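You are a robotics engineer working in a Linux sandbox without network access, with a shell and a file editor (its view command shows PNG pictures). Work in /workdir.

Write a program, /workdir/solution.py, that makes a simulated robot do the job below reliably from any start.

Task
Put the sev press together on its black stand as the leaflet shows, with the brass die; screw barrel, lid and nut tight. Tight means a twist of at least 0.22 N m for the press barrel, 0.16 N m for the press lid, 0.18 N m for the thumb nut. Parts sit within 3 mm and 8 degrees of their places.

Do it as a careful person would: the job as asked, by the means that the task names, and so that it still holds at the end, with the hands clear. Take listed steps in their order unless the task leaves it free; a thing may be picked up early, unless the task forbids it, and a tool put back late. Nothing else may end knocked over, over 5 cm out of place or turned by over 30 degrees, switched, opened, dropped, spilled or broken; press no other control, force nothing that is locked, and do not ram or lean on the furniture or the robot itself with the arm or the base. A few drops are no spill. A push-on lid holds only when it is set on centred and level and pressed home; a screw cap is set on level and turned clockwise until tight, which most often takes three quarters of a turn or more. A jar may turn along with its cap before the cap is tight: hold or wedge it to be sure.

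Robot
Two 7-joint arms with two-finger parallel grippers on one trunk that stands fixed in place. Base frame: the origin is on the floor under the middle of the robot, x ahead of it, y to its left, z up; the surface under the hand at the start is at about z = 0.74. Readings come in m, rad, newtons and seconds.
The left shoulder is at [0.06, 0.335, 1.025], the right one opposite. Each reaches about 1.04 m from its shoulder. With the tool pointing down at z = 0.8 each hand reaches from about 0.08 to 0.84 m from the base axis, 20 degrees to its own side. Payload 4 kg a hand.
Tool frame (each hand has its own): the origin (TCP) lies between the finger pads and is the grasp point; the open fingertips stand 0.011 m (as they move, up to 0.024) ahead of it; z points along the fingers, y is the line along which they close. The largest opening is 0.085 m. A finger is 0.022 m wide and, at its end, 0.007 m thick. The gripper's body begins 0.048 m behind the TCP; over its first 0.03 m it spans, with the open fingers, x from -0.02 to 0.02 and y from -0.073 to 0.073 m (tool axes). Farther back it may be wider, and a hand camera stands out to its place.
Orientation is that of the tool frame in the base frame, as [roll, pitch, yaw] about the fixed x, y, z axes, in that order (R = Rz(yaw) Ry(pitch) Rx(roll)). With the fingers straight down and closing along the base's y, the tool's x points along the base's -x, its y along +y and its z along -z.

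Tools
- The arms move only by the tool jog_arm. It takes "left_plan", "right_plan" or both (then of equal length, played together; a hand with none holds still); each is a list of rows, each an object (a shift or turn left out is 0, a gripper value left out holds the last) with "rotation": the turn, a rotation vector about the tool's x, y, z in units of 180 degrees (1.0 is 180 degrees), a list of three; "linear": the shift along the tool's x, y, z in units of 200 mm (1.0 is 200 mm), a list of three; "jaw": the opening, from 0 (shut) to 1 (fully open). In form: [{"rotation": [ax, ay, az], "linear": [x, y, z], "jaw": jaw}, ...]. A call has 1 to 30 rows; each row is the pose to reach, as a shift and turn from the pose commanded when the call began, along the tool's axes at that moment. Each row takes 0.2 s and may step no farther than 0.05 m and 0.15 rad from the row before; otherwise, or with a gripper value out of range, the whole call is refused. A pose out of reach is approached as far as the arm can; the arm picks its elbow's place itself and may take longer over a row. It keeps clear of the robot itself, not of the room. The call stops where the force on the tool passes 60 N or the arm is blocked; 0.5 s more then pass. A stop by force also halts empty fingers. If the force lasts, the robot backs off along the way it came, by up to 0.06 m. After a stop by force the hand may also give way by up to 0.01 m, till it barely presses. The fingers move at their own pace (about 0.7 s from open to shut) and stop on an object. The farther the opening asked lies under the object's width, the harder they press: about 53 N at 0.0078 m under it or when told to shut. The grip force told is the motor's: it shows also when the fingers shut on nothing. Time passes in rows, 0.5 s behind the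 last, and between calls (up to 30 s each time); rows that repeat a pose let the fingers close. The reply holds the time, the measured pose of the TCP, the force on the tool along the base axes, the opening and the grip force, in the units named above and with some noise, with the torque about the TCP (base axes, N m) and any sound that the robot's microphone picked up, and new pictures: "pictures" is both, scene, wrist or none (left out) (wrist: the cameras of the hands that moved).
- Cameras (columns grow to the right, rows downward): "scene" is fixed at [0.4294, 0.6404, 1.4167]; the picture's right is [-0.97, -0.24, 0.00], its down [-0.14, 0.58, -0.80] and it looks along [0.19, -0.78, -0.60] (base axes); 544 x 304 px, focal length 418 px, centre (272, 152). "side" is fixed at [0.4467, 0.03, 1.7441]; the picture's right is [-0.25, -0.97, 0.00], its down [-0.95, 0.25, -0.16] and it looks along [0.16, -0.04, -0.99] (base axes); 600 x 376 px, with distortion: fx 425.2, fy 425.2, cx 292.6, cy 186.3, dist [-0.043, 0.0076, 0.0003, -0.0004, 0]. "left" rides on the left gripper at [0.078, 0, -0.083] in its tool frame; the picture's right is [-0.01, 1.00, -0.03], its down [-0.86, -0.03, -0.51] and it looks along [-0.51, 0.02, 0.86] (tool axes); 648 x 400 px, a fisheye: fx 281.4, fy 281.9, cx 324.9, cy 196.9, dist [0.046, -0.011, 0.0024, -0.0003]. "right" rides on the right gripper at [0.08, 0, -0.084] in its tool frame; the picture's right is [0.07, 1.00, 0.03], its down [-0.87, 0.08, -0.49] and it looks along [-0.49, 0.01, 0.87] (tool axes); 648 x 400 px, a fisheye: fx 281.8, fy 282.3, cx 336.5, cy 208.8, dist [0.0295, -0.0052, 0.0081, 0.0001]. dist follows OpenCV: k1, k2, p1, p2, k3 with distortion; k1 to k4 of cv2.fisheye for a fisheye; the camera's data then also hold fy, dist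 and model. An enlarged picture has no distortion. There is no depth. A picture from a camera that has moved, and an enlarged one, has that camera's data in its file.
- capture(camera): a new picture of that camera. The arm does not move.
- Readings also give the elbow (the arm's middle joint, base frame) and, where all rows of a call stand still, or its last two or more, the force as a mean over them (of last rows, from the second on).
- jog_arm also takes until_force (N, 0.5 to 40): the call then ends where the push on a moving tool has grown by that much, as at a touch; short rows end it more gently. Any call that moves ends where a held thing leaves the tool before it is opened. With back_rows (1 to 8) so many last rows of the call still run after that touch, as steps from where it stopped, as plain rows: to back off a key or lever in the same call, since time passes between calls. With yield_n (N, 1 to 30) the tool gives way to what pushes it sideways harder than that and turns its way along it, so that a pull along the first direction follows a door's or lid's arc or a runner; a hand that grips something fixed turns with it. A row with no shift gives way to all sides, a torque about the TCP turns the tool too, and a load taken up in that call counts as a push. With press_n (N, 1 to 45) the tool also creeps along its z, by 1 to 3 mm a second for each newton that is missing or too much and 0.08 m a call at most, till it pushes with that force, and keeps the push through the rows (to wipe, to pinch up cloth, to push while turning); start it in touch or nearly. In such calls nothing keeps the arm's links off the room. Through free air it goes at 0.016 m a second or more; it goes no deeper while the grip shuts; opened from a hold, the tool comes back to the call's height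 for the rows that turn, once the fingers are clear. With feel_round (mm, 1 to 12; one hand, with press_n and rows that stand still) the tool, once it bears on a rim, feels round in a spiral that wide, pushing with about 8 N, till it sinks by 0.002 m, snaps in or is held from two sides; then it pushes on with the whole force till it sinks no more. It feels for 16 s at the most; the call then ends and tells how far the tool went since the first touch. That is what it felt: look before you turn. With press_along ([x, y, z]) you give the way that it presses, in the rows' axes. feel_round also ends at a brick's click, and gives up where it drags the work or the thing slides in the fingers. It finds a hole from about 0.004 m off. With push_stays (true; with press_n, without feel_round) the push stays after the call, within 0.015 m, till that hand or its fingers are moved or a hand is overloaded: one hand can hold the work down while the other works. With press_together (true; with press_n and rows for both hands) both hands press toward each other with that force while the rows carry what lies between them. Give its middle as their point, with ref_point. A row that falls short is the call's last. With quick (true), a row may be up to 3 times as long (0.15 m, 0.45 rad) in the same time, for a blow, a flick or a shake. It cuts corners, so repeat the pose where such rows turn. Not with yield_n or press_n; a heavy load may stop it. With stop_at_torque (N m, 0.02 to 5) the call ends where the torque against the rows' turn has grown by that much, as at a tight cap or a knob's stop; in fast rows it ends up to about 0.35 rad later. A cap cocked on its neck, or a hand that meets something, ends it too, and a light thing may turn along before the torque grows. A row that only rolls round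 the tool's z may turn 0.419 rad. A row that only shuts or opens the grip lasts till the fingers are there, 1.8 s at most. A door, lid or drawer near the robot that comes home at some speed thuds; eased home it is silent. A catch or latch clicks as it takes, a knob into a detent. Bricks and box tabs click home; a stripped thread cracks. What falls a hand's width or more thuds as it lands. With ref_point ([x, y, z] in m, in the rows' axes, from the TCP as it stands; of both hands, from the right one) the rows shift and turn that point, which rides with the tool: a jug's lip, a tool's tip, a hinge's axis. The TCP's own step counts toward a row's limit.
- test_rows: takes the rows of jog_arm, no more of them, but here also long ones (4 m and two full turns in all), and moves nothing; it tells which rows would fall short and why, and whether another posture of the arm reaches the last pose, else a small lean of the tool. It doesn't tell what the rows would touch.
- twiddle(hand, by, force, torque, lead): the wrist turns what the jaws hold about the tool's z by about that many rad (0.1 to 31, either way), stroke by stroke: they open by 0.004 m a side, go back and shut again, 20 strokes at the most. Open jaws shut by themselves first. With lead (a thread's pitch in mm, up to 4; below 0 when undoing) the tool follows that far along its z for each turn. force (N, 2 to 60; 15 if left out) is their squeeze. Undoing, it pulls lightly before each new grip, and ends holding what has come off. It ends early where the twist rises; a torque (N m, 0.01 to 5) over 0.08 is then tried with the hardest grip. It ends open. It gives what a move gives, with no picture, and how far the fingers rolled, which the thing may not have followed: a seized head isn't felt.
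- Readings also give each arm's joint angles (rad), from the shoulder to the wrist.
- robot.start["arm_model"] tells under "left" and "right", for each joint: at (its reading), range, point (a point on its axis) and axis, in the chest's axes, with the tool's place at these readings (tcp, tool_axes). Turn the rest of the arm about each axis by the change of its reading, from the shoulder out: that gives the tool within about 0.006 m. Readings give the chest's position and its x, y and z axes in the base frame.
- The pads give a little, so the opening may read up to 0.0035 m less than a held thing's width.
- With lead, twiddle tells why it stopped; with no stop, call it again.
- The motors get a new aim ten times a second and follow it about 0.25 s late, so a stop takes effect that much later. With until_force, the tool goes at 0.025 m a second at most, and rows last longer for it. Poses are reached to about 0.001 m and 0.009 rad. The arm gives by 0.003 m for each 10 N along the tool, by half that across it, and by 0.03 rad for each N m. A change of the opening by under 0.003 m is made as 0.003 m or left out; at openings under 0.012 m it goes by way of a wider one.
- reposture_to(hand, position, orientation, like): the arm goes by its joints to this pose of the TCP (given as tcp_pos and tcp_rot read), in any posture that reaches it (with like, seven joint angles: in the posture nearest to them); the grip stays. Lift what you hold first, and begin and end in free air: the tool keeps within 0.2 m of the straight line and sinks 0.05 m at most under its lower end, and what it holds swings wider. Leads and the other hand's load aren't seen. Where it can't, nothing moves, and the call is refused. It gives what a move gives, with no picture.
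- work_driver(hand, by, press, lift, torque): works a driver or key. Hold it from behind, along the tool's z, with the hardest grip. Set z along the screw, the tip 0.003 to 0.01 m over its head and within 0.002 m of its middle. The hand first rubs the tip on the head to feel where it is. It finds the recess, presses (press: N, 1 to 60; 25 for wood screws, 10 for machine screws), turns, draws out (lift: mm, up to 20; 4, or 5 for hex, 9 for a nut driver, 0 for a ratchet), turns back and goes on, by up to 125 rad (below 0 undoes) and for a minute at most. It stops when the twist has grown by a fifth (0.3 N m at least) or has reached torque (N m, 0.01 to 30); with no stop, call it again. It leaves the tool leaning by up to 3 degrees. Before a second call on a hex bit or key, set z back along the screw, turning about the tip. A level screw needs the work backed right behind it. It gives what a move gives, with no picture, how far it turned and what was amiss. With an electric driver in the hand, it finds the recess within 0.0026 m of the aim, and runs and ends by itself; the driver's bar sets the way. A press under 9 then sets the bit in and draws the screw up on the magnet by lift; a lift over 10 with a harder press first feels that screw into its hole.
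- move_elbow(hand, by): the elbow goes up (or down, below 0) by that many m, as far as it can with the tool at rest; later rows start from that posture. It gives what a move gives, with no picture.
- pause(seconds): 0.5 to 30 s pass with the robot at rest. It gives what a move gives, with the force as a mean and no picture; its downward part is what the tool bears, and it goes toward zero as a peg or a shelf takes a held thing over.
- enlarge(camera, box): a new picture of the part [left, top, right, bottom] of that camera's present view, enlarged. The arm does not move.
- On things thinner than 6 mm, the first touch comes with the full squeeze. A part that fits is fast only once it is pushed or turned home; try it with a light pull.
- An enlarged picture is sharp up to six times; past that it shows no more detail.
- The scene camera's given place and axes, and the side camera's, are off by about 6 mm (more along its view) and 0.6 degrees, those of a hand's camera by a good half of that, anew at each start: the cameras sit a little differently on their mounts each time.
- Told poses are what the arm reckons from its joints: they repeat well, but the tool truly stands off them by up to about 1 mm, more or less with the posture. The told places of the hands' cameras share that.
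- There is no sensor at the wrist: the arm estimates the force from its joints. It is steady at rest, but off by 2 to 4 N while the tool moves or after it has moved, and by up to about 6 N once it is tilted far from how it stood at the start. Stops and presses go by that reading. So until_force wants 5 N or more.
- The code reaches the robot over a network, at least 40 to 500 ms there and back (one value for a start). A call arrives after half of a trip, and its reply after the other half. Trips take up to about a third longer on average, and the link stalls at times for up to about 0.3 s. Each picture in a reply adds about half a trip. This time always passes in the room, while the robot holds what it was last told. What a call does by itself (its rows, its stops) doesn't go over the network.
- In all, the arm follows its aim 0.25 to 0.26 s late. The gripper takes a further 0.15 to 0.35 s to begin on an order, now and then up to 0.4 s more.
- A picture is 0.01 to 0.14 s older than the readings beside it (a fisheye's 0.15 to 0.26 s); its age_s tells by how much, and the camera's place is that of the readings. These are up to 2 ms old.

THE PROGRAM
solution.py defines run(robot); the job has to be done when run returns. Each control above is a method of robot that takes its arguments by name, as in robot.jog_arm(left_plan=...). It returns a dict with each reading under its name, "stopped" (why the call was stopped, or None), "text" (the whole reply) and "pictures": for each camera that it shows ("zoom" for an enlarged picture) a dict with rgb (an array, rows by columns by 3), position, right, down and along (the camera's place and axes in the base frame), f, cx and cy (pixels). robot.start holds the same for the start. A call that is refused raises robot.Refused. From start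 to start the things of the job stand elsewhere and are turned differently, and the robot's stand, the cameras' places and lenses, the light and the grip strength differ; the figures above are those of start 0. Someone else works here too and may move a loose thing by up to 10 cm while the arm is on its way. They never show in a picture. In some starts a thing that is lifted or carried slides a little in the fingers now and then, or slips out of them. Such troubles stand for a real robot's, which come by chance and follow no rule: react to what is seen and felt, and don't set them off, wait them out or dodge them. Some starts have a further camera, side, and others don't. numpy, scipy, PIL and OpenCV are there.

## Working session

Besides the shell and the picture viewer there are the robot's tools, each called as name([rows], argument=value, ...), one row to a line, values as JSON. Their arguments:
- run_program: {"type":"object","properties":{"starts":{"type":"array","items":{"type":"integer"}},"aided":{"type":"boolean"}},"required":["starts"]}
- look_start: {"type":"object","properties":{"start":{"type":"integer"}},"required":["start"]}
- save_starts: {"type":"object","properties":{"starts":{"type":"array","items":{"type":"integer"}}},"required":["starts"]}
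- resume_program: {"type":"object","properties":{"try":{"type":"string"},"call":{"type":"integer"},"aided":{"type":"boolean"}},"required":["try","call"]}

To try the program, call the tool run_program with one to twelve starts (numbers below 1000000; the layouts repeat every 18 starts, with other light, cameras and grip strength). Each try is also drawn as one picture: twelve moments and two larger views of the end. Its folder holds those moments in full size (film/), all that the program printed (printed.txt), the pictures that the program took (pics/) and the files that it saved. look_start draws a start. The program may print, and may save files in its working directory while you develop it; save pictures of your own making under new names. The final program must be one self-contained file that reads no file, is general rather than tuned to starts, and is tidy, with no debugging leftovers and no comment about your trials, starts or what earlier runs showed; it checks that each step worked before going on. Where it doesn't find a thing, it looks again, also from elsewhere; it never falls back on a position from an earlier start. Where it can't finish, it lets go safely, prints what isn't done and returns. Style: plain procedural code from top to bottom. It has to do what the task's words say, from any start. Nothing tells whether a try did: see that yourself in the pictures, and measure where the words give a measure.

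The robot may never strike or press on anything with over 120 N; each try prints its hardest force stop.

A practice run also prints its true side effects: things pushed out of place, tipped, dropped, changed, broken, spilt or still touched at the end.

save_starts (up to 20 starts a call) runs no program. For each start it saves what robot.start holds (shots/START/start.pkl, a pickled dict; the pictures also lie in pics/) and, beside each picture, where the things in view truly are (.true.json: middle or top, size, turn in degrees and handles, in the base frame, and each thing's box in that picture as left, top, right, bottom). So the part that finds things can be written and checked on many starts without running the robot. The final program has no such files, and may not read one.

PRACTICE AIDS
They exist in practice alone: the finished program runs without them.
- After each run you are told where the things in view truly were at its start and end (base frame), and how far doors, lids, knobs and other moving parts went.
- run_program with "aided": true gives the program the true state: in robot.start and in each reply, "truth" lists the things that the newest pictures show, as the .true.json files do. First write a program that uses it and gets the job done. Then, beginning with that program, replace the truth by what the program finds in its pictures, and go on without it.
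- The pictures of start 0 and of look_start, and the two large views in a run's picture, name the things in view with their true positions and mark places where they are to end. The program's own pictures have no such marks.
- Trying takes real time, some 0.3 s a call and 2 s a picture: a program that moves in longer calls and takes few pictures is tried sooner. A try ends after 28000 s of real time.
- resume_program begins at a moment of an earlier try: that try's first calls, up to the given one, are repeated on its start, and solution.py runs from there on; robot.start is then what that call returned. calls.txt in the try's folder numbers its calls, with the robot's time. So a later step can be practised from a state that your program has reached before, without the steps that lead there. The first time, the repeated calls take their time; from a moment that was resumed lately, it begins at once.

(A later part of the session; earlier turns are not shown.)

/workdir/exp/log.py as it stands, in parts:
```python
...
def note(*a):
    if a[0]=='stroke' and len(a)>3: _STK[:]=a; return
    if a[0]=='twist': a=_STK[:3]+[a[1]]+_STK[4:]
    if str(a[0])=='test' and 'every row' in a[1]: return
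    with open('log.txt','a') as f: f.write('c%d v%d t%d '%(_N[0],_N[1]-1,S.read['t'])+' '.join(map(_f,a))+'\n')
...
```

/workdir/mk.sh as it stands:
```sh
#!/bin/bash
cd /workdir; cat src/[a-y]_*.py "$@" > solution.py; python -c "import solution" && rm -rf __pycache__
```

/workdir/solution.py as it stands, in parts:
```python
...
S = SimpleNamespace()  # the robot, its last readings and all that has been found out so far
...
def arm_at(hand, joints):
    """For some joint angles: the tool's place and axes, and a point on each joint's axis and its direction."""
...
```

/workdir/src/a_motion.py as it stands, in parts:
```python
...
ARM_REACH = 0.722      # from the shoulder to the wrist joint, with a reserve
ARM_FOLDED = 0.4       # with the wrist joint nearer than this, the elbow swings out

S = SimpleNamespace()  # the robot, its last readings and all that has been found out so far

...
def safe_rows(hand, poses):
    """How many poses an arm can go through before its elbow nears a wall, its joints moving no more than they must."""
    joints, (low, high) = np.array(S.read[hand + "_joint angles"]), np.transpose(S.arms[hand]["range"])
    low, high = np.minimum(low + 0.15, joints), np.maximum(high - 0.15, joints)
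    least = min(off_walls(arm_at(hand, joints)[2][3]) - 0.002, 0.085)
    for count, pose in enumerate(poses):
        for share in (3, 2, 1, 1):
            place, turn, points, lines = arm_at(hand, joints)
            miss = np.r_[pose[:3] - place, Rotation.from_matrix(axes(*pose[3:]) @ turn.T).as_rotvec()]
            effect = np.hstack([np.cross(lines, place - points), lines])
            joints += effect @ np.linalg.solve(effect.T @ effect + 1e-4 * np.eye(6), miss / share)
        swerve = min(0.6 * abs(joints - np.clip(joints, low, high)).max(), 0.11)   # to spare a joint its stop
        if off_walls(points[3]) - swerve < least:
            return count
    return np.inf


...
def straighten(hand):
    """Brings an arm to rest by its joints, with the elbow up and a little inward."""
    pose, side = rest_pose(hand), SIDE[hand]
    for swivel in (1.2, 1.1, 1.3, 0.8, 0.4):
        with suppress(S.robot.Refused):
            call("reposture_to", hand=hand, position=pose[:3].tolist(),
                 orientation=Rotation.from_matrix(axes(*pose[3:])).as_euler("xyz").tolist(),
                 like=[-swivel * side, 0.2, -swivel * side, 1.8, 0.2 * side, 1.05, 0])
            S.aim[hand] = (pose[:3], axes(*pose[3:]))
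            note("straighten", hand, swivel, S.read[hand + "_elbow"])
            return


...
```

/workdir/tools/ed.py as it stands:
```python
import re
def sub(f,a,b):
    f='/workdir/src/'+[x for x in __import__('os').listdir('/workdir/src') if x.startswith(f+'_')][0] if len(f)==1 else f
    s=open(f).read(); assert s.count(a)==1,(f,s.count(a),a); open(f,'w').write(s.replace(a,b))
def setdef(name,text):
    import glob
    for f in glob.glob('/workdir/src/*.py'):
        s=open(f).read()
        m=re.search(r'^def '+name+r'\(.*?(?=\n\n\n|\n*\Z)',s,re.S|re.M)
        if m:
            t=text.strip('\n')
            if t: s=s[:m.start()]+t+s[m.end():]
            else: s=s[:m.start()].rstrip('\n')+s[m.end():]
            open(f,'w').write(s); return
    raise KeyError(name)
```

```bash
cd /workdir; cp /tmp/solution_054.py solution.py; awk '/===== plunger/,0' runs/055_start261/log.txt | cut -c1-200 | head -24; python - <<'E'
import pickle,numpy as np
np.set_printoptions(precision=3,suppress=True,linewidth=200)
def load(p):
    out=[]
    with open(p,'rb') as f:
        while True:
            try: out.append(pickle.load(f))
            except EOFError: return out
st=load('runs/055_start261/state.pkl'); print([ (n,c,s['walls']) for n,c,s in st]); print(st[0][2]['arms']['right']['range'])
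M=load('runs/055_start261/moves.pkl')
k=[i for i,m in enumerate(M) if 'blocked' in str(m[5].get('stopped'))][0]
for m in M[k-16:k+3]:
    r=m[5]
    if m[1]=='test_rows': print(m[0],'test',r['text'][:100].replace('\n',' ')); continue
    print(m[0],m[1],{a:len(b) for a,b in m[2].items() if 'plan' in a},np.array(r['right_joint angles']),np.array(r['right_elbow']),np.array(r['right_tcp_pos']),np.array(r['right_ft_force']),r['stopped'])
E
echo; grep -B6 -A6 TROUBLE runs/055_start269/log.txt | cut -c1-260
```

```text
c248 v82 t579 ===== plunger real 535 cpu 147
c253 v90 t595 guess plunger 0 [0.5309 -0.2276 0.8135] 0.509
c257 v91 t614    true plunger [0.531, -0.229, 0.813] 0 -27
c259 v91 t617 SHORT [0.03 1.6 1.44] 0.0079
c261 v92 t619 inspect plunger [0.688 0.119] 0 [0.5306 -0.2281 0.8128] -0 0.7653
c261 v92 t619 plan plunger True right 0.5573 [0.5277 -0.2328 0.8669 1.024 0.5 0] [0.6714 0.0533 1.087 0.5655 0.5018 0] 0.054
c265 v92 t627    >> ['the right upper arm leant on something, up to 29 N', 'stopped in row 5 (right hand): the arm was blocked (upper arm on something outside); the commanded pose is now']
c265 v92 t627 TROUBLE the right arm was stopped on its way: stopped in row 5 (right hand): the arm was blocked (upper arm on something outside); the commanded pose is now the measured one
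c267 v92 t633 straighten left 1.2 [0.0669, 0.3662, 1.444]
c270 v92 t643 straighten right 1.2 [0.0751, -0.3029, 1.4448]
c270 v92 t643 ===== plunger real 585 cpu 163
c276 v94 t650 not on press plunger 0.2981
c279 v94 t656 settle 0 [-0.0079 0.1374 -0.1848]
c289 v94 t674 settle 2 [-0.0248 0.0347 0.3152]
c300 v96 t690 not on press plunger 0.3081
c305 v104 t705 guess plunger 0 [0.5311 -0.2272 0.8133] 0.5367
c312 v106 t727 inspect plunger [0.7319 0.1144] 0 [0.5307 -0.2285 0.8124] -0 0.7977
c312 v106 t727 plan plunger True right 0.5692 [0.5261 -0.2254 0.8665 -0.5775 0.5 0] [0.6713 0.0533 1.087 0.5655 0.5002 0] 0.0931
c318 v107 t737 last look plunger None 0.7232 [0.0385 0.2556 0.1016]
c322 v107 t742 settle 3 [0.294 0.5184 0.0574]
c325 v108 t746   first 0.7473 [0.7609 -0.2314 -0.7453] 0.0015 0.0121 44.6
c328 v109 t752    true plunger [0.655, 0.012, 1.034] 0 39
c328 v109 t752 aim barrel 0.9315 [0.0184 -0.6302 -0.0596]
c331 v111 t754    true plunger [0.675, 0.056, 1.033] 0 39
[('die', 51, array([-0.55 ,  0.818])), ('ring', 95, array([-0.55 ,  0.818])), ('barrel', 135, array([-0.55 ,  0.818])), ('plunger', 248, array([-0.55 ,  0.818])), ('plunger', 270, array([-0.548,  0.818])), ('lid', 342, array([-0.55 ,  0.818]))]
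[[-3.05433, 3.05433], [-2.19911, 2.19911], [-3.05433, 3.05433], [0.03491, 2.53073], [-3.05433, 3.05433], [-2.04204, 2.04204], [-3.05433, 3.05433]]
246 test every row is in reach
247 jog_arm {'left_plan': 6} [ 0.319  0.049  0.026  1.81   0.094  0.991 -0.332] [ 0.082 -0.328  1.445] [ 0.461 -0.233  1.06 ] [-0.6  0.  -0.7] None
249 jog_arm {'left_plan': 13} [ 0.319  0.049  0.026  1.81   0.094  0.991 -0.332] [ 0.082 -0.329  1.445] [ 0.461 -0.233  1.06 ] [ 0.1 -0.4 -0.9] None
250 jog_arm {'left_plan': 6, 'right_plan': 6} [ 0.712  0.363 -0.099  1.494  0.372  1.026 -0.949] [ 0.176 -0.237  1.418] [ 0.5   -0.012  1.046] [-0.5 -1.   0.1] None
251 jog_arm {'left_plan': 8, 'right_plan': 8} [ 0.171  0.534 -0.094  1.222  0.164  0.998 -0.304] [ 0.272 -0.299  1.387] [ 0.69  -0.211  1.046] [ 0.1 -0.5 -0.5] None
252 jog_arm {'left_plan': 6, 'right_plan': 6} [ 0.525  0.73  -0.038  0.864  0.244  1.206 -0.597] [ 0.305 -0.194  1.339] [ 0.69  -0.021  1.047] [ 0.6 -0.1  0. ] None
253 jog_arm {'left_plan': 7, 'right_plan': 7} [ 0.309  0.112 -0.04   1.829  0.182  0.826 -0.447] [ 0.106 -0.321  1.443] [ 0.5   -0.212  1.045] [-0.3  0.4 -0.4] None
254 jog_arm {'left_plan': 10} [ 0.311  0.112 -0.04   1.829  0.182  0.827 -0.445] [ 0.106 -0.321  1.443] [ 0.5   -0.212  1.045] [-1.   0.  -0.2] None
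255 test every row is in reach
256 jog_arm {'right_plan': 6} [ 0.162  0.232 -0.035  1.829 -0.005  0.976  0.03 ] [ 0.156 -0.32   1.434] [ 0.458 -0.247  0.979] [ 0.1 -0.1  0.8] None
258 test every row is in reach
259 jog_arm {'right_plan': 8} [ 0.415  0.398 -0.119  1.604  0.099  0.995 -0.34 ] [ 0.211 -0.269  1.413] [ 0.497 -0.102  0.977] [-0.2 -1.4 -0.1] None
260 jog_arm {'right_plan': 2} [ 0.419  0.403 -0.113  1.604  0.106  0.998 -0.351] [ 0.212 -0.268  1.412] [ 0.498 -0.105  0.975] [0.  0.1 0.5] None
262 test every row is in reach
263 test every row is in reach
264 jog_arm {'right_plan': 5} [-0.115  0.339 -0.44   1.876  0.017  0.632  0.387] [ 0.196 -0.352  1.422] [ 0.515 -0.178  0.953] [-1.   0.6 -0.4] None
265 jog_arm {'right_plan': 5} [-0.644  0.515 -0.82   1.911 -0.038  0.559  0.998] [ 0.218 -0.458  1.393] [ 0.527 -0.231  0.932] [ 0.2 -0.3 -0.3] stopped in row 5 (right hand): the arm was blocked (upper arm on something outside); the commanded pose is now the measured one
266 jog_arm {'left_plan': 4} [-0.644  0.515 -0.82   1.911 -0.038  0.559  0.998] [ 0.218 -0.458  1.393] [ 0.527 -0.231  0.932] [ 0.4 -0.2 -0.3] None
268 jog_arm {'right_plan': 1} [-0.644  0.515 -0.82   1.911 -0.038  0.559  0.998] [ 0.218 -0.458  1.393] [ 0.527 -0.231  0.932] [ 0.1 -0.3  0.1] None

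c198 v79 t464 on press barrel 0.9056 [-0.41 -0.33 76.75] 0.0045 -0
c200 v79 t480 straighten left 1.2 [0.0679, 0.3909, 1.4411]
c200 v79 t480 stroke [-2.22 0.67 -1.33 0.5]
c204 v80 t489 last look barrel None 0.8592 [-0.4355 -0.0328 -0.0539]
c206 v80 t492 settle 1 [0.2118 0.1547 -0.2383]
c208 v80 t496    >> ['left hand out of reach, approached as far as the arm can: row 8 (row 8: joint 1 at its end (1 is at the should']
c208 v80 t496 TROUBLE the left arm fell short in swinging round the barrel
c210 v80 t500 straighten right 1.2 [0.0798, -0.2477, 1.437]
c212 v80 t503    >> ['left hand out of reach, approached as far as the arm can: row 2 (row 2: joint 1 at its end (1 is at the should']
c213 v80 t515 straighten left 1.2 [0.0669, 0.391, 1.4409]
c213 v80 t515 ===== barrel real 448 cpu 137
c219 v82 t522 on press barrel 0.8838 [-0.01 0.19 77.57] 0.0031 -0.0007
c220 v82 t528 stroke [-2.08 1.66 -0.34 0.65]
```

```bash
cd /workdir && cat > /tmp/elb.py <<'E'
import pickle,numpy as np,glob,os,re
np.set_printoptions(precision=3,suppress=True,linewidth=200)
def load(p):
    out=[]
    with open(p,'rb') as f:
        while True:
            try: out.append(pickle.load(f))
            except Exception: return out
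rows=[]
for d in sorted(glob.glob('runs/0*')):
    if not (os.path.exists(d+'/moves.pkl') and os.path.exists(d+'/state.pkl')): continue
    st=load(d+'/state.pkl')
    if not st: continue
    M=[m for m in load(d+'/moves.pkl') if 'right_elbow' in m[5]]
    if not M: continue
    w=np.array([s['walls'] for n,c,s in st if 'walls' in s] or [[np.nan,np.nan]])
    e=np.array([m[5]['right_elbow'][1] for m in M]); l=np.array([m[5]['left_elbow'][1] for m in M])
    hit=[(m[0],m[5]['right_elbow'][1],np.round(m[5]['right_joint angles'][:3],2).tolist()) for m in M if 'leant' in m[5]['text']]
    s=int(d.split('start')[1].split('_')[0])
    rows.append((s%18,d[5:],len(M),round(st[0][2]['middle'],3),round(w[:,0].min(),3),round(w[:,0].max(),3),'elb',e.min(),'off',round(e.min()-np.median(w[:,0]),3),'L',round(np.median(w[:,1])-l.max(),2),hit[:2]))
for r in sorted(rows): print(*r)
E
python /tmp/elb.py; grep -l "elbow guard" runs/*/log.txt; grep -h -c "leant" runs/*/log.txt | paste -sd+ | bc; grep "leant" runs/*/log.txt | cut -c1-150 | head -20
```

```text
0 036_start108 787 -0.062 -0.682 -0.678 elb -0.369 off 0.311 L 0.34 []
0 040_start126 912 -0.061 -0.68 -0.672 elb -0.5288 off 0.149 L 0.34 []
0 041_start126 334 -0.061 -0.678 -0.672 elb -0.3761 off 0.298 L 0.34 []
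0 044_start216 698 -0.062 -0.684 -0.678 elb -0.5039 off 0.176 L 0.34 []
1 036_start109 849 0.058 -0.536 -0.532 elb -0.3418 off 0.192 L 0.29 []
1 040_start127 242 0.059 -0.536 -0.534 elb -0.37 off 0.165 L 0.31 []
1 041_start127 213 0.06 -0.534 -0.532 elb -0.325 off 0.207 L 0.34 []
1 044_start217 525 0.058 -0.536 -0.534 elb -0.3621 off 0.174 L 0.34 []
2 037_start110 680 0.024 -0.59 -0.588 elb -0.4731 off 0.116 L 0.32 []
2 039_start128 538 0.031 -0.592 -0.588 elb -0.452 off 0.138 L 0.34 []
2 048_start236 133 0.032 -0.59 -0.59 elb -0.332 off 0.258 L 0.34 []
2 048_start254 175 0.031 -0.592 -0.592 elb -0.3299 off 0.262 L 0.34 []
3 037_start111 660 0.004 -0.594 -0.592 elb -0.4339 off 0.16 L 0.34 []
3 039_start129 531 0.005 -0.594 -0.592 elb -0.446 off 0.148 L 0.34 []
3 040_start111 200 0.007 -0.594 -0.594 elb -0.3661 off 0.228 L 0.28 []
4 037_start112 730 0.091 -0.5 -0.498 elb -0.3909 off 0.107 L 0.24 []
4 039_start130 642 0.094 -0.502 -0.498 elb -0.4069 off 0.093 L 0.34 []
4 040_start130 213 0.095 -0.5 -0.498 elb -0.331 off 0.167 L 0.32 []
4 041_start130 166 0.095 -0.502 -0.5 elb -0.3198 off 0.181 L 0.34 []
5 037_start113 835 -0.008 -0.604 -0.6 elb -0.4501 off 0.152 L 0.34 []
5 039_start131 697 -0.005 -0.61 -0.606 elb -0.3959 off 0.212 L 0.31 []
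5 043_start203 279 -0.01 -0.608 -0.608 elb -0.426 off 0.182 L 0.33 []
5 044_start221 736 -0.007 -0.604 -0.602 elb -0.4529 off 0.15 L 0.34 []
6 035_start6 569 0.056 -0.566 -0.564 elb -0.3571 off 0.207 L 0.34 []
6 037_start114 1020 0.055 -0.568 -0.56 elb -0.3759 off 0.19 L 0.28 []
7 035_start7 502 0.0 -0.598 -0.596 elb -0.3779 off 0.218 L 0.27 []
7 037_start115 1131 0.003 -0.598 -0.594 elb -0.472 off 0.124 L 0.22 []
8 035_start8 597 0.013 -0.602 -0.6 elb -0.3331 off 0.269 L 0.34 []
8 037_start116 781 0.016 -0.602 -0.598 elb -0.4491 off 0.151 L 0.34 []
9 035_start9 773 0.057 -0.55 -0.546 elb -0.4648 off 0.083 L 0.34 []
9 037_start117 691 0.057 -0.55 -0.548 elb -0.364 off 0.184 L 0.28 []
9 043_start207 327 0.051 -0.554 -0.552 elb -0.3649 off 0.189 L 0.33 []
9 044_start225 660 0.059 -0.55 -0.546 elb -0.464 off 0.084 L 0.32 []
9 051_start243 117 0.06 -0.552 -0.548 elb -0.3261 off 0.224 L 0.32 []
9 053_start225 122 0.058 -0.548 -0.548 elb -0.327 off 0.221 L 0.34 []
9 053_start243 116 0.059 -0.55 -0.548 elb -0.3261 off 0.222 L 0.34 []
9 055_start261 237 0.057 -0.55 -0.548 elb -0.458 off 0.092 L 0.34 [(265, -0.458, [-0.64, 0.52, -0.82])]
10 035_start10 583 0.063 -0.542 -0.538 elb -0.4481 off 0.092 L 0.31 []
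10 036_start100 176 0.06 -0.542 -0.54 elb -0.3631 off 0.179 L 0.34 []
10 037_start118 894 0.059 -0.544 -0.542 elb -0.448 off 0.094 L 0.33 []
10 040_start118 320 0.059 -0.544 -0.542 elb -0.3721 off 0.17 L 0.28 []
10 041_start118 248 0.058 -0.542 -0.54 elb -0.325 off 0.216 L 0.34 []
11 035_start11 498 0.096 -0.534 -0.528 elb -0.391 off 0.139 L 0.34 []
11 036_start101 663 0.097 -0.54 -0.53 elb -0.386 off 0.15 L 0.2 []
11 037_start119 3338 0.097 -0.534 -0.53 elb -0.399 off 0.133 L 0.24 []
12 036_start102 477 0.115 -0.494 -0.49 elb -0.332 off 0.16 L 0.31 []
12 039_start120 524 0.111 -0.492 -0.488 elb -0.3711 off 0.119 L 0.34 []
12 044_start210 533 0.113 -0.49 -0.488 elb -0.3789 off 0.109 L 0.34 []
13 035_start13 746 0.086 -0.54 -0.538 elb -0.3629 off 0.175 L 0.31 []
13 036_start103 1165 0.078 -0.538 -0.53 elb -0.5021 off 0.034 L 0.26 [(804, -0.4879, [-0.43, 1.04, -1.1]), (906, -0.4989, [-0.45, 1.09, -1.36])]
13 039_start121 698 0.079 -0.536 -0.532 elb -0.365 off 0.169 L 0.32 []
13 044_start211 557 0.082 -0.54 -0.536 elb -0.3543 off 0.184 L 0.32 []
13 051_start247 164 0.083 -0.538 -0.536 elb -0.318 off 0.22 L 0.34 []
13 053_start247 125 0.082 -0.538 -0.536 elb -0.3221 off 0.216 L 0.32 []
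14 036_start104 1200 -0.048 -0.652 -0.646 elb -0.45 off 0.198 L 0.31 []
14 039_start122 643 -0.049 -0.652 -0.646 elb -0.493 off 0.155 L 0.34 []
14 044_start212 545 -0.049 -0.65 -0.646 elb -0.5131 off 0.133 L 0.35 []
14 051_start212 194 -0.049 -0.65 -0.648 elb -0.4069 off 0.241 L 0.34 []
14 051_start230 152 -0.045 -0.65 -0.648 elb -0.3531 off 0.297 L 0.35 []
14 051_start248 193 -0.046 -0.648 -0.646 elb -0.379 off 0.268 L 0.34 []
14 052_start248 96 -0.046 -0.648 -0.646 elb -0.3739 off 0.272 L 0.4 []
14 053_start212 155 -0.048 -0.646 -0.644 elb -0.3489 off 0.297 L 0.35 []
15 035_start15 521 -0.018 -0.618 -0.616 elb -0.3741 off 0.244 L 0.34 []
15 036_start105 1075 -0.013 -0.616 -0.616 elb -0.515 off 0.101 L 0.28 []
15 039_start123 776 -0.011 -0.618 -0.618 elb -0.4458 off 0.172 L 0.35 []
15 040_start123 961 -0.01 -0.618 -0.616 elb -0.4118 off 0.206 L 0.28 []
15 044_start213 549 -0.018 -0.62 -0.62 elb -0.4088 off 0.211 L 0.35 []
16 035_start16 589 0.057 -0.536 -0.536 elb -0.438 off 0.098 L 0.31 []
16 036_start106 286 0.061 -0.536 -0.534 elb -0.326 off 0.208 L 0.31 []
16 039_start124 518 0.058 -0.538 -0.538 elb -0.3731 off 0.165 L 0.34 []
16 044_start214 531 0.056 -0.536 -0.536 elb -0.3641 off 0.172 L 0.33 []
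17 036_start107 560 0.132 -0.48 -0.478 elb -0.355 off 0.123 L 0.2 []
17 039_start125 603 0.132 -0.48 -0.476 elb -0.3799 off 0.098 L 0.22 []
17 040_start125 341 0.132 -0.48 -0.476 elb -0.3511 off 0.127 L 0.12 []
17 041_start125 335 0.132 -0.478 -0.476 elb -0.354 off 0.124 L 0.25 []
17 044_start215 541 0.13 -0.484 -0.48 elb -0.3741 off 0.108 L 0.24 []
17 055_start269 227 0.133 -0.478 -0.478 elb -0.375 off 0.103 L 0.22 []
runs/036_start103/log.txt
runs/037_start115/log.txt
runs/037_start117/log.txt
runs/037_start119/log.txt
runs/020_start1/log.txt:c82 v52 t200    >> ['the right upper arm leant on something, up to 72 N', 'hardest press of base, trunk or arm so far: 69 N', 
runs/020_start1/log.txt:c175 v91 t397    >> ['the right upper arm leant on something, up to 53 N', 'hardest press of base, trunk or arm so far: 69 N',
runs/020_start1/log.txt:c176 v91 t404    >> ['the right upper arm leant on something, up to 59 N', 'hardest press of base, trunk or arm so far: 69 N',
runs/020_start1/log.txt:c266 v130 t591    >> ['the right upper arm leant on something, up to 31 N', 'hardest press of base, trunk or arm so far: 69 N'
runs/020_start1/log.txt:c267 v130 t597    >> ['the right upper arm leant on something, up to 20 N', 'hardest press of base, trunk or arm so far: 69 N'
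runs/020_start14/log.txt:c129 v68 t313    >> ['the right upper arm leant on something, up to 24 N', 'stops so far: 1', 'stopped in row 4 (right hand):
runs/020_start14/log.txt:c131 v68 t318    >> ['the right upper arm leant on something, up to 9 N', 'stops so far: 1']
runs/020_start16/log.txt:c35 v21 t69    >> ['the right upper arm leant on something, up to 20 N', 'stops so far: 1', 'stopped in row 11 (right hand): 
runs/020_start3/log.txt:c70 v56 t202    >> ['right hand out of reach, approached as far as the arm can: row 5 (row 5: joint 4 at its end (1 is at the 
runs/020_start3/log.txt:c71 v56 t204    >> ['the right upper arm leant on something, up to 112 N', 'hardest press of base, trunk or arm so far: 107 N'
runs/027_start17/log.txt:c56 v39 t192    >> ['the right upper arm leant on something, up to 71 N', 'stopped in row 14 (right hand): the arm was blocke
runs/027_start17/log.txt:c70 v49 t240    >> ['the right upper arm leant on something, up to 12 N']
runs/032_start5/log.txt:c304 v111 t717    >> ['the right upper arm leant on something, up to 196 N', 'stopped in row 14 (right hand): the arm was bloc
runs/032_start5/log.txt:c307 v111 t719    >> ['the right upper arm leant on something, up to 56 N', 'stopped in row 3 (right hand): the arm was blocke
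runs/032_start5/log.txt:c308 v111 t721    >> ['the right upper arm leant on something, up to 38 N']
runs/032_start5/log.txt:c309 v111 t724    >> ['the right upper arm leant on something, up to 39 N']
runs/032_start5/log.txt:c310 v111 t725    >> ['the right upper arm leant on something, up to 34 N']
runs/032_start5/log.txt:c311 v111 t727    >> ['the right upper arm leant on something, up to 65 N', 'stopped in row 3 (right hand): the arm was blocke
runs/032_start5/log.txt:c831 v310 t1777    >> ['the right upper arm leant on something, up to 37 N', 'stopped in row 5 (right hand): the arm was block
runs/032_start5/log.txt:c1120 v445 t2418    >> ['the right upper arm leant on something, up to 42 N', 'stopped in row 5 (right hand): the arm was blocbash: bc: command not found
```

```bash
cd /workdir && sed -n 165,182p src/f_parts.py; python - <<'E'
import pickle,numpy as np
np.set_printoptions(precision=3,suppress=True,linewidth=200)
def load(p):
    out=[]
    with open(p,'rb') as f:
        while True:
            try: out.append(pickle.load(f))
            except EOFError: return out
M=load('runs/055_start269/moves.pkl')
for m in M:
    r=m[5]
    if 190<m[0]<226 and m[1]!='test_rows':
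        print(m[0],m[1],np.array(m[3]['left']),np.array(r['left_joint angles']),np.array(r['left_elbow']))
E
```

```text
        patch = block.centre + PATCH[outside(PATCH, *block.shape) < 0.0015]
        for view in views:
            blank(view, np.vstack([patch + UP * max(block.bottom, 0.025), patch + UP * block.top]))
    return views


def look_round(shift):
    """Surveys the table anew, with the tall parts that still lie on it."""
    views = blank_blocks(survey(shift), blocks_over(S.table))
    S.heights = carve(views)
    S.walls = GRID[0, (S.heights == 0).sum(0) > 20, 1][[0, -1]]
    S.lying = {name: part for name in ("barrel", "plunger") if name not in S.built
               for part in candidates(views, name, LOOKS[name][1][0])[:1]}
    map_room(S.built)
    return views


def hidden_share(point, eye, blocks):
191 move_elbow [ 3.063 -1.04   2.063  0.742  0.656  1.721 -1.372] [ 3.063 -1.038  2.063  0.742  0.654  1.719 -1.372] [0.42  0.344 1.243]
192 jog_arm [ 3.063 -1.038  2.063  0.742  0.654  1.719 -1.372] [ 3.035 -0.787  2.018  1.346  1.     1.374 -1.405] [0.354 0.347 1.326]
193 move_elbow [ 3.035 -0.787  2.018  1.346  1.     1.374 -1.405] [ 3.053 -0.766  2.073  1.34   0.96   1.347 -1.381] [0.348 0.341 1.332]
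196 jog_arm [ 3.053 -0.766  2.073  1.34   0.96   1.347 -1.381] [ 2.52  -0.682  1.735  1.847  1.061  0.925 -0.836] [0.28  0.471 1.355]
197 move_elbow [ 2.52  -0.682  1.735  1.847  1.061  0.925 -0.836] [ 2.889 -0.353  2.492  1.836  0.375  0.593 -0.255] [0.201 0.349 1.421]
199 jog_arm [ 2.889 -0.353  2.492  1.836  0.375  0.593 -0.255] [ 1.983 -0.038  2.306  1.836 -0.077  0.995  0.36 ] [0.079 0.334 1.445]
201 jog_arm [ 1.504 -0.159  1.674  1.838  0.122  0.995  0.147] [ 2.897 -0.653  2.295  1.599  0.826  0.688 -0.595] [0.308 0.375 1.362]
202 move_elbow [ 2.897 -0.653  2.295  1.599  0.826  0.688 -0.595] [ 3.033 -0.581  2.55   1.593  0.565  0.6   -0.4  ] [0.288 0.338 1.379]
203 jog_arm [ 3.033 -0.581  2.55   1.593  0.565  0.6   -0.4  ] [ 3.005 -0.611  2.503  1.613  0.654  0.586 -0.473] [0.298 0.345 1.372]
205 jog_arm [ 3.005 -0.611  2.503  1.613  0.654  0.586 -0.473] [ 3.002 -0.627  2.492  1.63   0.702  0.569 -0.515] [0.303 0.347 1.368]
206 jog_arm [ 3.002 -0.627  2.492  1.63   0.702  0.569 -0.515] [ 2.985 -0.635  2.459  1.63   0.737  0.581 -0.543] [0.306 0.352 1.366]
207 jog_arm [ 2.985 -0.635  2.459  1.63   0.737  0.581 -0.543] [ 2.948 -0.688  2.393  1.658  0.89   0.576 -0.667] [0.322 0.365 1.353]
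208 jog_arm [ 2.948 -0.688  2.393  1.658  0.89   0.576 -0.667] [ 3.06  -1.222  1.634  1.388  1.693  1.726 -1.855] [0.453 0.35  1.175]
209 jog_arm [ 3.06  -1.222  1.634  1.388  1.693  1.726 -1.855] [ 3.061 -1.22   1.635  1.388  1.691  1.724 -1.855] [0.453 0.349 1.175]
211 jog_arm [ 3.061 -1.22   1.635  1.386  1.691  1.724 -1.855] [ 3.061 -1.22   1.635  1.386  1.691  1.724 -1.855] [0.453 0.349 1.175]
212 jog_arm [ 3.061 -1.22   1.635  1.386  1.691  1.724 -1.855] [ 3.06  -1.223  1.532  1.356  1.728  1.813 -1.81 ] [0.453 0.351 1.174]
215 jog_arm [-1.304  0.157 -1.143  1.785  0.108  0.993  0.141] [-1.304  0.157 -1.143  1.785  0.108  0.993  0.141] [0.067 0.391 1.441]
218 jog_arm [-1.304  0.157 -1.143  1.785  0.108  0.993  0.141] [-1.304  0.157 -1.143  1.785  0.108  0.993  0.141] [0.067 0.39  1.441]
220 jog_arm [-1.304  0.157 -1.143  1.785  0.108  0.993  0.141] [-1.304  0.157 -1.143  1.785  0.108  0.993  0.141] [0.067 0.39  1.441]
221 jog_arm [-1.304  0.157 -1.143  1.785  0.108  0.993  0.141] [-1.304  0.157 -1.143  1.785  0.108  0.993  0.143] [0.067 0.39  1.441]
222 jog_arm [-1.304  0.157 -1.143  1.785  0.108  0.993  0.143] [-1.304  0.157 -1.143  1.785  0.108  0.993  0.141] [0.067 0.39  1.441]
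224 jog_arm [-1.304  0.157 -1.143  1.785  0.108  0.993  0.141] [-1.304  0.157 -1.143  1.785  0.108  0.993  0.141] [0.067 0.39  1.441]
225 jog_arm [-1.304  0.157 -1.143  1.785  0.108  0.993  0.141] [-1.304  0.157 -1.143  1.785  0.108  0.993  0.141] [0.067 0.39  1.441]
```

```bash
cd /workdir && cat > /tmp/elb2.py <<'E'
import pickle,numpy as np,glob,os,sys
sys.dont_write_bytecode=True
sys.path.insert(0,'/workdir')
import solution as s
np.set_printoptions(precision=2,suppress=True,linewidth=200)
def load(p):
    out=[]
    with open(p,'rb') as f:
        while True:
            try: out.append(pickle.load(f))
            except Exception: return out
for d in sorted(glob.glob('runs/0*')):
    if not (os.path.exists(d+'/moves.pkl') and os.path.exists(d+'/state.pkl')): continue
    st=load(d+'/state.pkl')
    if not st or 'walls' not in st[0][2]: continue
    s.S.arms,s.S.chest=st[0][2]['arms'],st[0][2]['chest']
    w=np.median([x['walls'][0] for n,c,x in st])
    last=-99
    for m in load(d+'/moves.pkl'):
        r=m[5]
        if 'right_elbow' not in r: continue
        off=r['right_elbow'][1]-w; hit='leant' in r['text']
        if (off<0.118 and m[0]>last+15 or hit) and ('right_plan' in m[2] or m[2].get('hand')=='right'):
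            last=m[0]
            j=np.array(r['right_joint angles']); p,t,P,L=s.arm_at('right',j)
            part=[n for n,c,x in st if c<=m[0]][-1:]
            print(d[5:],m[0],part,'HIT' if hit else '   ','off %.3f model %.3f'%(off,P[3][1]-w),'ax4',L[3],'j',j[:4],'tcp',np.array(r['right_tcp_pos']))
E
python /tmp/elb2.py
```

```text
035_start10 260 ['plunger']     off 0.092 model 0.092 ax4 [-0.15  0.91  0.38] j [-0.52  0.57 -0.77  1.92] tcp [ 0.55 -0.21  0.91]
035_start16 532 ['handle']     off 0.098 model 0.098 ax4 [-0.07  0.91  0.41] j [-0.34  0.84 -0.58  1.78] tcp [ 0.57 -0.17  0.81]
035_start9 271 ['plunger']     off 0.083 model 0.083 ax4 [-0.06  0.92  0.38] j [-0.61  0.58 -0.76  1.95] tcp [ 0.53 -0.23  0.9 ]
036_start103 782 ['lid']     off 0.105 model 0.105 ax4 [-0.33  0.91  0.25] j [ 1.68 -0.26  1.34  2.15] tcp [ 0.36 -0.27  0.98]
036_start103 804 ['lid'] HIT off 0.048 model 0.048 ax4 [-0.22  0.6   0.77] j [-0.43  1.04 -1.1   0.98] tcp [ 0.47 -0.18  1.09]
036_start103 826 ['lid']     off 0.090 model 0.091 ax4 [-0.18  0.79  0.59] j [-0.33  0.94 -0.81  1.68] tcp [ 0.47 -0.19  0.8 ]
036_start103 906 ['lid'] HIT off 0.037 model 0.037 ax4 [-0.32  0.38  0.87] j [-0.45  1.09 -1.36  0.84] tcp [ 0.48 -0.19  1.14]
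036_start103 936 ['lid'] HIT off 0.037 model 0.037 ax4 [-0.32  0.38  0.87] j [-0.45  1.09 -1.36  0.83] tcp [ 0.48 -0.19  1.15]
036_start103 938 ['lid'] HIT off 0.034 model 0.034 ax4 [-0.38  0.17  0.91] j [-0.44  1.14 -1.58  0.79] tcp [ 0.48 -0.19  1.17]
036_start103 939 ['lid'] HIT off 0.034 model 0.034 ax4 [-0.38  0.17  0.91] j [-0.44  1.14 -1.58  0.79] tcp [ 0.48 -0.19  1.17]
036_start103 940 ['lid'] HIT off 0.034 model 0.034 ax4 [-0.38  0.17  0.91] j [-0.44  1.14 -1.58  0.79] tcp [ 0.48 -0.19  1.17]
036_start103 941 ['lid'] HIT off 0.034 model 0.034 ax4 [-0.38  0.17  0.91] j [-0.44  1.14 -1.58  0.79] tcp [ 0.48 -0.19  1.17]
036_start103 942 ['lid'] HIT off 0.034 model 0.034 ax4 [-0.38  0.17  0.91] j [-0.44  1.14 -1.58  0.79] tcp [ 0.48 -0.19  1.17]
036_start103 943 ['lid'] HIT off 0.034 model 0.034 ax4 [-0.38  0.17  0.91] j [-0.44  1.14 -1.58  0.79] tcp [ 0.48 -0.19  1.17]
036_start103 944 ['lid'] HIT off 0.034 model 0.034 ax4 [-0.38  0.17  0.91] j [-0.44  1.14 -1.58  0.79] tcp [ 0.48 -0.19  1.17]
036_start103 945 ['lid'] HIT off 0.034 model 0.034 ax4 [-0.38  0.17  0.91] j [-0.44  1.14 -1.58  0.79] tcp [ 0.48 -0.19  1.17]
036_start105 205 ['die']     off 0.101 model 0.101 ax4 [0.04 0.6  0.8 ] j [-0.46  1.3  -0.98  1.62] tcp [ 0.41 -0.1   0.79]
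037_start110 276 ['plunger']     off 0.116 model 0.117 ax4 [0.   0.93 0.36] j [-0.67  0.56 -0.75  1.92] tcp [ 0.55 -0.31  0.89]
037_start112 678 ['handle']     off 0.107 model 0.107 ax4 [-0.78  0.51  0.37] j [ 2.65 -0.38  1.65  2.04] tcp [ 0.32 -0.08  0.97]
037_start118 302 ['plunger']     off 0.094 model 0.094 ax4 [-0.15  0.91  0.38] j [-0.53  0.56 -0.78  1.92] tcp [ 0.55 -0.21  0.91]
039_start125 269 ['plunger']     off 0.098 model 0.098 ax4 [-0.33  0.89  0.32] j [-0.19  0.58 -0.63  1.88] tcp [ 0.49 -0.08  0.9 ]
039_start130 259 ['plunger']     off 0.093 model 0.093 ax4 [-0.32  0.86  0.4 ] j [-0.29  0.62 -0.76  1.88] tcp [ 0.43 -0.09  0.9 ]
044_start210 302 ['lid']     off 0.109 model 0.109 ax4 [-0.33  0.78  0.53] j [-0.13  0.88 -0.75  1.92] tcp [ 0.44 -0.03  0.79]
044_start215 590 ['nut']     off 0.108 model 0.108 ax4 [-0.33  0.88  0.36] j [-0.15  0.67 -0.61  1.56] tcp [0.62 0.01 1.02]
044_start225 267 ['plunger']     off 0.084 model 0.084 ax4 [-0.08  0.92  0.37] j [-0.65  0.54 -0.81  1.91] tcp [ 0.53 -0.23  0.92]
055_start261 265 ['plunger'] HIT off 0.092 model 0.092 ax4 [-0.1   0.93  0.36] j [-0.64  0.52 -0.82  1.91] tcp [ 0.53 -0.23  0.93]
055_start269 299 ['plunger']     off 0.103 model 0.103 ax4 [-0.34  0.9   0.29] j [-0.19  0.52 -0.62  1.85] tcp [ 0.49 -0.08  0.93]
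```

```bash
cd /workdir && python - <<'E'
exec(open('tools/ed.py').read())
sub('a','[2][3]) - 0.002, 0.085)','[2][3]) - 0.002, ELBOW_ROOM)')
sub('a','ARM_FOLDED = 0.4       # with the wrist joint nearer than this, the elbow swings out\n','ARM_FOLDED = 0.4       # with the wrist joint nearer than this, the elbow swings out\nELBOW_ROOM = 0.112     # from the elbow joint to a wall, with a reserve\n')
sub('a','''            note("straighten", hand, swivel, S.read[hand + "_elbow"])
            return
''','''            note("straighten", hand, swivel, S.read[hand + "_elbow"], S.read[hand + "_joint angles"][1])
            if S.read[hand + "_joint angles"][1] > 0:   # else the shoulder is still flipped over
                return
''')
E
diff -r src /tmp/src_054; ./mk.sh exp/log.py
```

```text
diff -r src/a_motion.py /tmp/src_054/a_motion.py
24d23
< ELBOW_ROOM = 0.112     # from the elbow joint to a wall, with a reserve
145c144
<     least = min(off_walls(arm_at(hand, joints)[2][3]) - 0.002, ELBOW_ROOM)
---
>     least = min(off_walls(arm_at(hand, joints)[2][3]) - 0.002, 0.085)
280,282c279,280
<             note("straighten", hand, swivel, S.read[hand + "_elbow"], S.read[hand + "_joint angles"][1])
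<             if S.read[hand + "_joint angles"][1] > 0:   # else the shoulder is still flipped over
<                 return
---
>             note("straighten", hand, swivel, S.read[hand + "_elbow"])
>             return
```

run_program(starts=[261,269], aided=true)

```text
start 261: the program ran to its end; ended at 1590 s after 746 calls; force stops 0; side effects: none; picture: runs/056_start261/film.png
truly, at the start (base frame, m): fine sev die middle [0.535, 0.027, 0.741], turned -29.0 degrees; sealing ring middle [0.551, 0.105, 0.739], turned -134.0 degrees; press plunger middle [0.531, -0.229, 0.813], turned -27.0 degrees; rubber buffer middle [0.604, -0.125, 0.742], turned -72.0 degrees; press handle middle [0.698, -0.271, 0.744], turned 147.0 degrees; steel washer middle [0.487, -0.363, 0.75], turned 140.0 degrees; press barrel middle [0.749, 0.254, 0.764], turned 66.0 degrees; press lid middle [0.782, 0.118, 0.744], turned 161.0 degrees; thumb nut middle [0.627, 0.18, 0.741], turned 124.0 degrees; star die middle [0.557, 0.255, 0.741], turned -87.0 degrees; ribbon die middle [0.615, 0.343, 0.741], turned -106.0 degrees; washer rest middle [0.491, -0.363, 0.742], turned -61.0 degrees; wide spacer middle [0.55, 0.462, 0.747], turned -138.0 degrees; narrow spacer middle [0.652, 0.443, 0.741], turned -103.0 degrees; knurled nut middle [0.72, 0.461, 0.741], turned -127.0 degrees; end collar middle [0.559, 0.569, 0.739], turned -138.0 degrees
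truly, at the end (base frame, m): fine sev die middle [0.676, 0.055, 0.82], turned -33.0 degrees; sealing ring middle [0.676, 0.056, 0.821], turned -125.0 degrees; press plunger middle [0.677, 0.056, 0.903], turned -14.0 degrees; rubber buffer middle [0.676, 0.057, 0.938], turned -86.0 degrees; press handle middle [0.677, 0.056, 0.959], turned -94.0 degrees; steel washer middle [0.676, 0.056, 0.969], turned -58.0 degrees; press barrel middle [0.676, 0.056, 0.865], turned -105.0 degrees; press lid middle [0.676, 0.056, 0.922], turned 19.0 degrees; thumb nut middle [0.677, 0.056, 0.976], turned -29.0 degrees; wide spacer middle [0.55, 0.462, 0.747], turned -138.0 degrees; washer rest middle [0.491, -0.363, 0.742], turned -61.0 degrees; star die middle [0.557, 0.255, 0.741], turned -87.0 degrees; ribbon die middle [0.615, 0.343, 0.741], turned -106.0 degrees; narrow spacer middle [0.652, 0.443, 0.741], turned -103.0 degrees; end collar middle [0.559, 0.569, 0.739], turned -138.0 degrees; narrow spacer middle [0.62, 0.553, 0.741], turned -37.0 degrees
The press is together, with barrel, lid and nut tight.

start 269: the program ran to its end; ended at 1948 s after 904 calls; force stops 0; side effects: none; picture: runs/056_start269/film.png
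truly, at the start (base frame, m): fine sev die middle [0.538, -0.243, 0.741], turned 110.0 degrees; sealing ring middle [0.493, 0.21, 0.74], turned 108.0 degrees; press plunger middle [0.496, -0.079, 0.814], turned -138.0 degrees; rubber buffer middle [0.382, 0.261, 0.743], turned -154.0 degrees; press handle middle [0.407, 0.11, 0.745], turned 172.0 degrees; steel washer middle [0.613, 0.007, 0.751], turned -50.0 degrees; press barrel middle [0.8, 0.372, 0.764], turned 118.0 degrees; press lid middle [0.656, 0.305, 0.745], turned -143.0 degrees; thumb nut middle [0.545, 0.03, 0.742], turned -145.0 degrees; washer rest middle [0.613, 0.007, 0.743], turned -46.0 degrees; ribbon die middle [0.479, 0.426, 0.741], turned -97.0 degrees; star die middle [0.596, 0.355, 0.741], turned -101.0 degrees
truly, at the end (base frame, m): fine sev die middle [0.661, 0.132, 0.82], turned 103.0 degrees; sealing ring middle [0.661, 0.133, 0.822], turned 105.0 degrees; press plunger middle [0.661, 0.133, 0.904], turned -97.0 degrees; rubber buffer middle [0.661, 0.133, 0.938], turned -56.0 degrees; press handle middle [0.661, 0.133, 0.96], turned -87.0 degrees; steel washer middle [0.661, 0.134, 0.969], turned -71.0 degrees; press barrel middle [0.661, 0.133, 0.866], turned -122.0 degrees; press lid middle [0.661, 0.133, 0.922], turned 42.0 degrees; thumb nut middle [0.661, 0.133, 0.976], turned 48.0 degrees; ribbon die middle [0.479, 0.426, 0.741], turned -97.0 degrees; wide spacer middle [0.513, 0.553, 0.748], turned -92.0 degrees; star die middle [0.596, 0.355, 0.741], turned -101.0 degrees; narrow spacer middle [0.597, 0.551, 0.742], turned -100.0 degrees; end collar middle [0.545, 0.624, 0.74], turned -55.0 degrees; washer rest middle [0.613, 0.007, 0.743], turned -46.0 degrees;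 knurled nut middle [0.693, 0.502, 0.741], turned -82.0 degrees
the buffer is no longer where it was; trying again
a part has slipped out of the fingers; trying again
The press is together, with barrel, lid and nut tight.
```

```bash
cd /workdir && cp /tmp/solution_054.py solution.py; for s in 261 269; do echo == $s; grep -E "TROUBLE|>>|straighten .* -0\.[0-9]+$|straighten [a-z]+ (1.1|1.3|0.8|0.4)|plan " runs/056_start$s/log.txt | cut -c1-170; done; python /tmp/elb.py | grep 056_
```

```text
== 261
c67 v39 t191 plan die True right 0.3615 [0.5331 0.0254 0.763 0.6503 0.3 0] [0.6737 0.0549 0.8752 0.5655 0.3006 0] 0.0258
c110 v56 t272 plan ring True left 0.2292 [0.5567 0.1285 0.7616 -0.2349 -0 0] [0.676 0.0796 0.882 -0.0234 0.0002 0] 0.0298
c150 v73 t359 plan barrel True left 2.36 [0.7568 0.2771 0.7702 1.158 -0.4 -0.25] [0.67 0.05 0.94 0.98 1.22 0] 0.0765
c156 v73 t369 plan barrel True left 2.363 [0.7568 0.2771 0.7702 1.158 -0.4 -0.25] [0.68 0.06 0.94 -1.82 1.22 0] 0.042
c267 v92 t616 plan plunger True right 0.5573 [0.5281 -0.2332 0.8669 1.023 0.5 0] [0.6714 0.0534 1.087 0.5655 0.4981 0] 0.056
c314 v109 t700 plan lid True left 1.085 [0.7801 0.1218 0.7596 -1.09 0.6 0] [0.672 0.0575 1.036 -0.4234 0.6 0] 0.017
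c416 v129 t918 plan buffer True right 0.4667 [0.5999 -0.1272 0.7632 0.7702 0.4 0] [0.6724 0.054 1.039 0.5655 0.4 0] 0.0309
c458 v146 t988 plan handle True right 0.8744 [0.6929 -0.2674 0.763 -0.5711 0.6 0] [0.6698 0.0578 1.039 -0.2345 0.5987 0] 0.0304
c512 v165 t1091 plan washer True right 1.17 [0.49 -0.36 0.77 -2.26 0.4 0] [0.6723 0.054 1.032 0.5655 0.4 0] 0.0245
c556 v182 t1160 plan nut True left 0.4632 [0.623 0.1796 0.7634 0.1351 0.4 0] [0.6715 0.0577 1.04 -0.4234 0.4003 0] 0.0228
== 269
c64 v39 t186 plan die True right 0.3066 [0.5369 -0.2456 0.7636 0.7893 0.3 0] [0.6591 0.1309 0.8763 0.6604 0.3004 0] 0.0218
c107 v56 t267 plan ring True left 0.1085 [0.5016 0.232 0.763 -0.2824 -0 0] [0.6694 0.1537 0.8826 -0.3263 0.0006 0] 0.0345
c140 v63 t326 straighten left 1.2 [0.068, 0.394, 1.441] -0.166
c141 v63 t334 straighten left 1.1 [0.069, 0.382, 1.442] 0.138
c153 v73 t383 plan barrel True left 1.27 [0.7888 0.3945 0.7702 -1.09 0.8 0] [0.66 0.14 0.94 1.27 -0.83 0] 0.0339
c261 v92 t629 plan plunger True right 0.7357 [0.5 -0.08 0.87 1.33 0.5 0] [0.6569 0.1293 1.088 0.6604 0.4974 0] 0.0919
c264 v92 t635    >> elbow guard right [0.2 -0.33 1.42] [-0.48 0.818]
c308 v109 t715 plan lid True left 0.4146 [0.6561 0.305 0.7604 -0.4525 0.4 0] [0.6594 0.1321 1.036 -0.3263 0.4009 0] 0.0308
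c410 v129 t939 plan buffer True right 0.8082 [0.38 0.25 0.76 1.47 0.5 0] [0.6571 0.1293 1.04 0.6604 0.5008 0] 0.0298
c417 v130 t952 TROUBLE the buffer is no longer where it was
c440 v142 t1005 plan buffer True left 1.47 [0.37 0.33 0.76 -2.03 0.4 0] [0.6577 0.1326 1.039 -0.3263 0.3992 0] 0.0311
c491 v159 t1094 plan handle True left 1.65 [0.4069 0.1086 0.763 -0.1455 0.1 0] [0.6607 0.1309 1.039 0.2737 0.1005 0] 0.0311
c538 v176 t1184 plan washer True right 0.6642 [0.611 0.0006 0.7718 0.9508 0.5 0] [0.6571 0.1293 1.033 0.6604 0.5 0] 0.0245
c582 v193 t1258 plan nut True left 0.605 [0.5439 0.0302 0.7632 -0.5631 0.3 0] [0.6587 0.1323 1.04 -0.3263 0.3001 0] 0.0287
c595 v195 t1276    >> ['stopped in row 5 (left hand): the held thing left the tool; the commanded pose is now the measured one']
c595 v195 t1276 TROUBLE a part has slipped out of the fingers
c619 v207 t1330 plan nut False left 2.481 [0.55 0.04 0.76 1.21 0.8 0] [0.4676 0.1311 0.7662 1.108 -0.8 0] 0.0205
c623 v207 t1340 plan nut False left 2.488 [0.55 0.04 0.76 1.21 0.8 0] [0.47 0.11 0.77 -1.29 -0.8 0] 0.0204
c624 v207 t1340 plan nut False left 2.611 [0.55 0.04 0.76 1.21 1 0] [0.4684 0.112 0.7673 -0.8923 -0.6 0] 0.0218
c625 v207 t1340 plan nut False left 2.646 [0.55 0.04 0.76 1.21 1 0] [0.4698 0.1267 0.7673 0.7077 -0.6 0] 0.0184
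c626 v207 t1340 plan nut False right 2.688 [0.55 0.04 0.76 1.21 0.8 0] [0.4744 -0.1189 0.7662 0.0918 -0.8 0] 0.0205
c627 v207 t1340 plan nut False right 2.707 [0.55 0.04 0.76 1.21 0.8 0] [0.4715 -0.1281 0.7662 -0.7082 -0.8 0] 0.0204
c628 v207 t1340 plan nut False left 2.874 [0.55 0.04 0.76 -1.93 -0.6 0] [0.47 0.13 0.76 -2.09 1 0] 0.0207
c629 v207 t1340 plan nut False left 2.884 [0.55 0.04 0.76 -1.93 -0.6 0] [0.46 0.11 0.76 1.51 1 0] 0.0206
c630 v207 t1340 plan nut False right 3.022 [0.55 0.04 0.76 -1.93 -0.6 0] [0.47 -0.13 0.76 2.49 1 0] 0.0206
c632 v207 t1340 plan nut False right 3.044 [0.55 0.04 0.76 -1.93 -0.6 0] [0.46 -0.11 0.76 -1.51 1 0] 0.0207
c667 v219 t1408 plan nut True right 0.8334 [0.46 -0.12 0.76 1.7 0.5 0] [0.6572 0.1294 1.041 0.6604 0.5001 0] 0.0326
9 056_start261 553 0.058 -0.554 -0.55 elb -0.3281 off 0.222 L 0.34 []
17 056_start269 667 0.132 -0.48 -0.478 elb -0.3521 off 0.128 L 0.24 []
```

```bash
cd /workdir && grep -h -E "=====|end real" runs/056_start261/log.txt runs/056_start269/log.txt | cut -c1-70 | tr '\n' ';'; echo; ls -l --time-style=full-iso runs/056_start261/ runs/056_start269 | awk '{print $7,$9}' | tr '\n' ';'; uptime; python tools/final.py && cp solution.py /tmp/solution_057.py && rm -rf /tmp/src_057 && cp -r src /tmp/src_057; diff /tmp/solution_054.py solution.py
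```

```text
c52 v29 t116 ===== die real 133 cpu 61;c98 v46 t231 ===== ring real 220 cpu 82;c138 v63 t307 ===== barrel real 295 cpu 105;c255 v82 t581 ===== plunger real 541 cpu 141;c302 v99 t674 ===== lid real 624 cpu 156;c404 v119 t889 ===== buffer real 912 cpu 167;c446 v136 t961 ===== handle real 975 cpu 174;c493 v153 t1041 ===== washer real 1076 cpu 186;c544 v172 t1134 ===== nut real 1165 cpu 201;c746 v192 t1590 end real 2431 cpu 211;c51 v29 t112 ===== die real 129 cpu 59;c94 v46 t225 ===== ring real 215 cpu 80;c138 v63 t309 ===== barrel real 292 cpu 101;c249 v82 t590 ===== plunger real 539 cpu 137;c295 v99 t686 ===== lid real 622 cpu 152;c397 v119 t909 ===== buffer real 876 cpu 162;c422 v130 t968 ===== buffer real 914 cpu 166;c479 v149 t1063 ===== handle real 995 cpu 173;c526 v166 t1149 ===== washer real 1088 cpu 186;c570 v183 t1230 ===== nut real 1167 cpu 195;c600 v195 t1291 ===== nut real 1208 cpu 199;c904 v231 t1947 end real 2679 cpu 217;
 ; ;00:00:00.000000000 calls.txt;13:14:25.953265908 film;00:00:00.000000000 film.png;13:13:53.483613790 log.txt;13:13:51.992883159 moves.pkl;13:13:45.910851311 pics;13:13:47.429264500 printed.txt;12:33:22.251766313 solution.py;12:52:48.072536564 state.pkl;13:13:45.949264446 views.pkl; ; ; ;00:00:00.000000000 calls.txt;13:18:44.045275341 film;00:00:00.000000000 film.png;13:18:01.930769541 log.txt;13:18:01.268161801 moves.pkl;13:17:54.979603426 pics;13:17:56.501273603 printed.txt;12:33:22.622612511 solution.py;12:53:31.531712544 state.pkl;13:17:55.017273549 views.pkl; 13:19:17 up 1 day, 10:51,  0 users,  load average: 0.00, 0.00, 0.03
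attrs never read set()
lines 2048 longest 120 over 130: 0 over 120: 0
23a24
> ELBOW_ROOM = 0.112     # from the elbow joint to a wall, with a reserve
144c145
<     least = min(off_walls(arm_at(hand, joints)[2][3]) - 0.002, 0.085)
---
>     least = min(off_walls(arm_at(hand, joints)[2][3]) - 0.002, ELBOW_ROOM)
277c278,279
<             return
---
>             if S.read[hand + "_joint angles"][1] > 0:   # else the shoulder is still flipped over
>                 return
```

```bash
cd /workdir && cmp solution.py /tmp/solution_057.py && echo final-in-place; grep -n -E "note\(|pickle|open\(|truth" solution.py | head
```

```text
final-in-place
```

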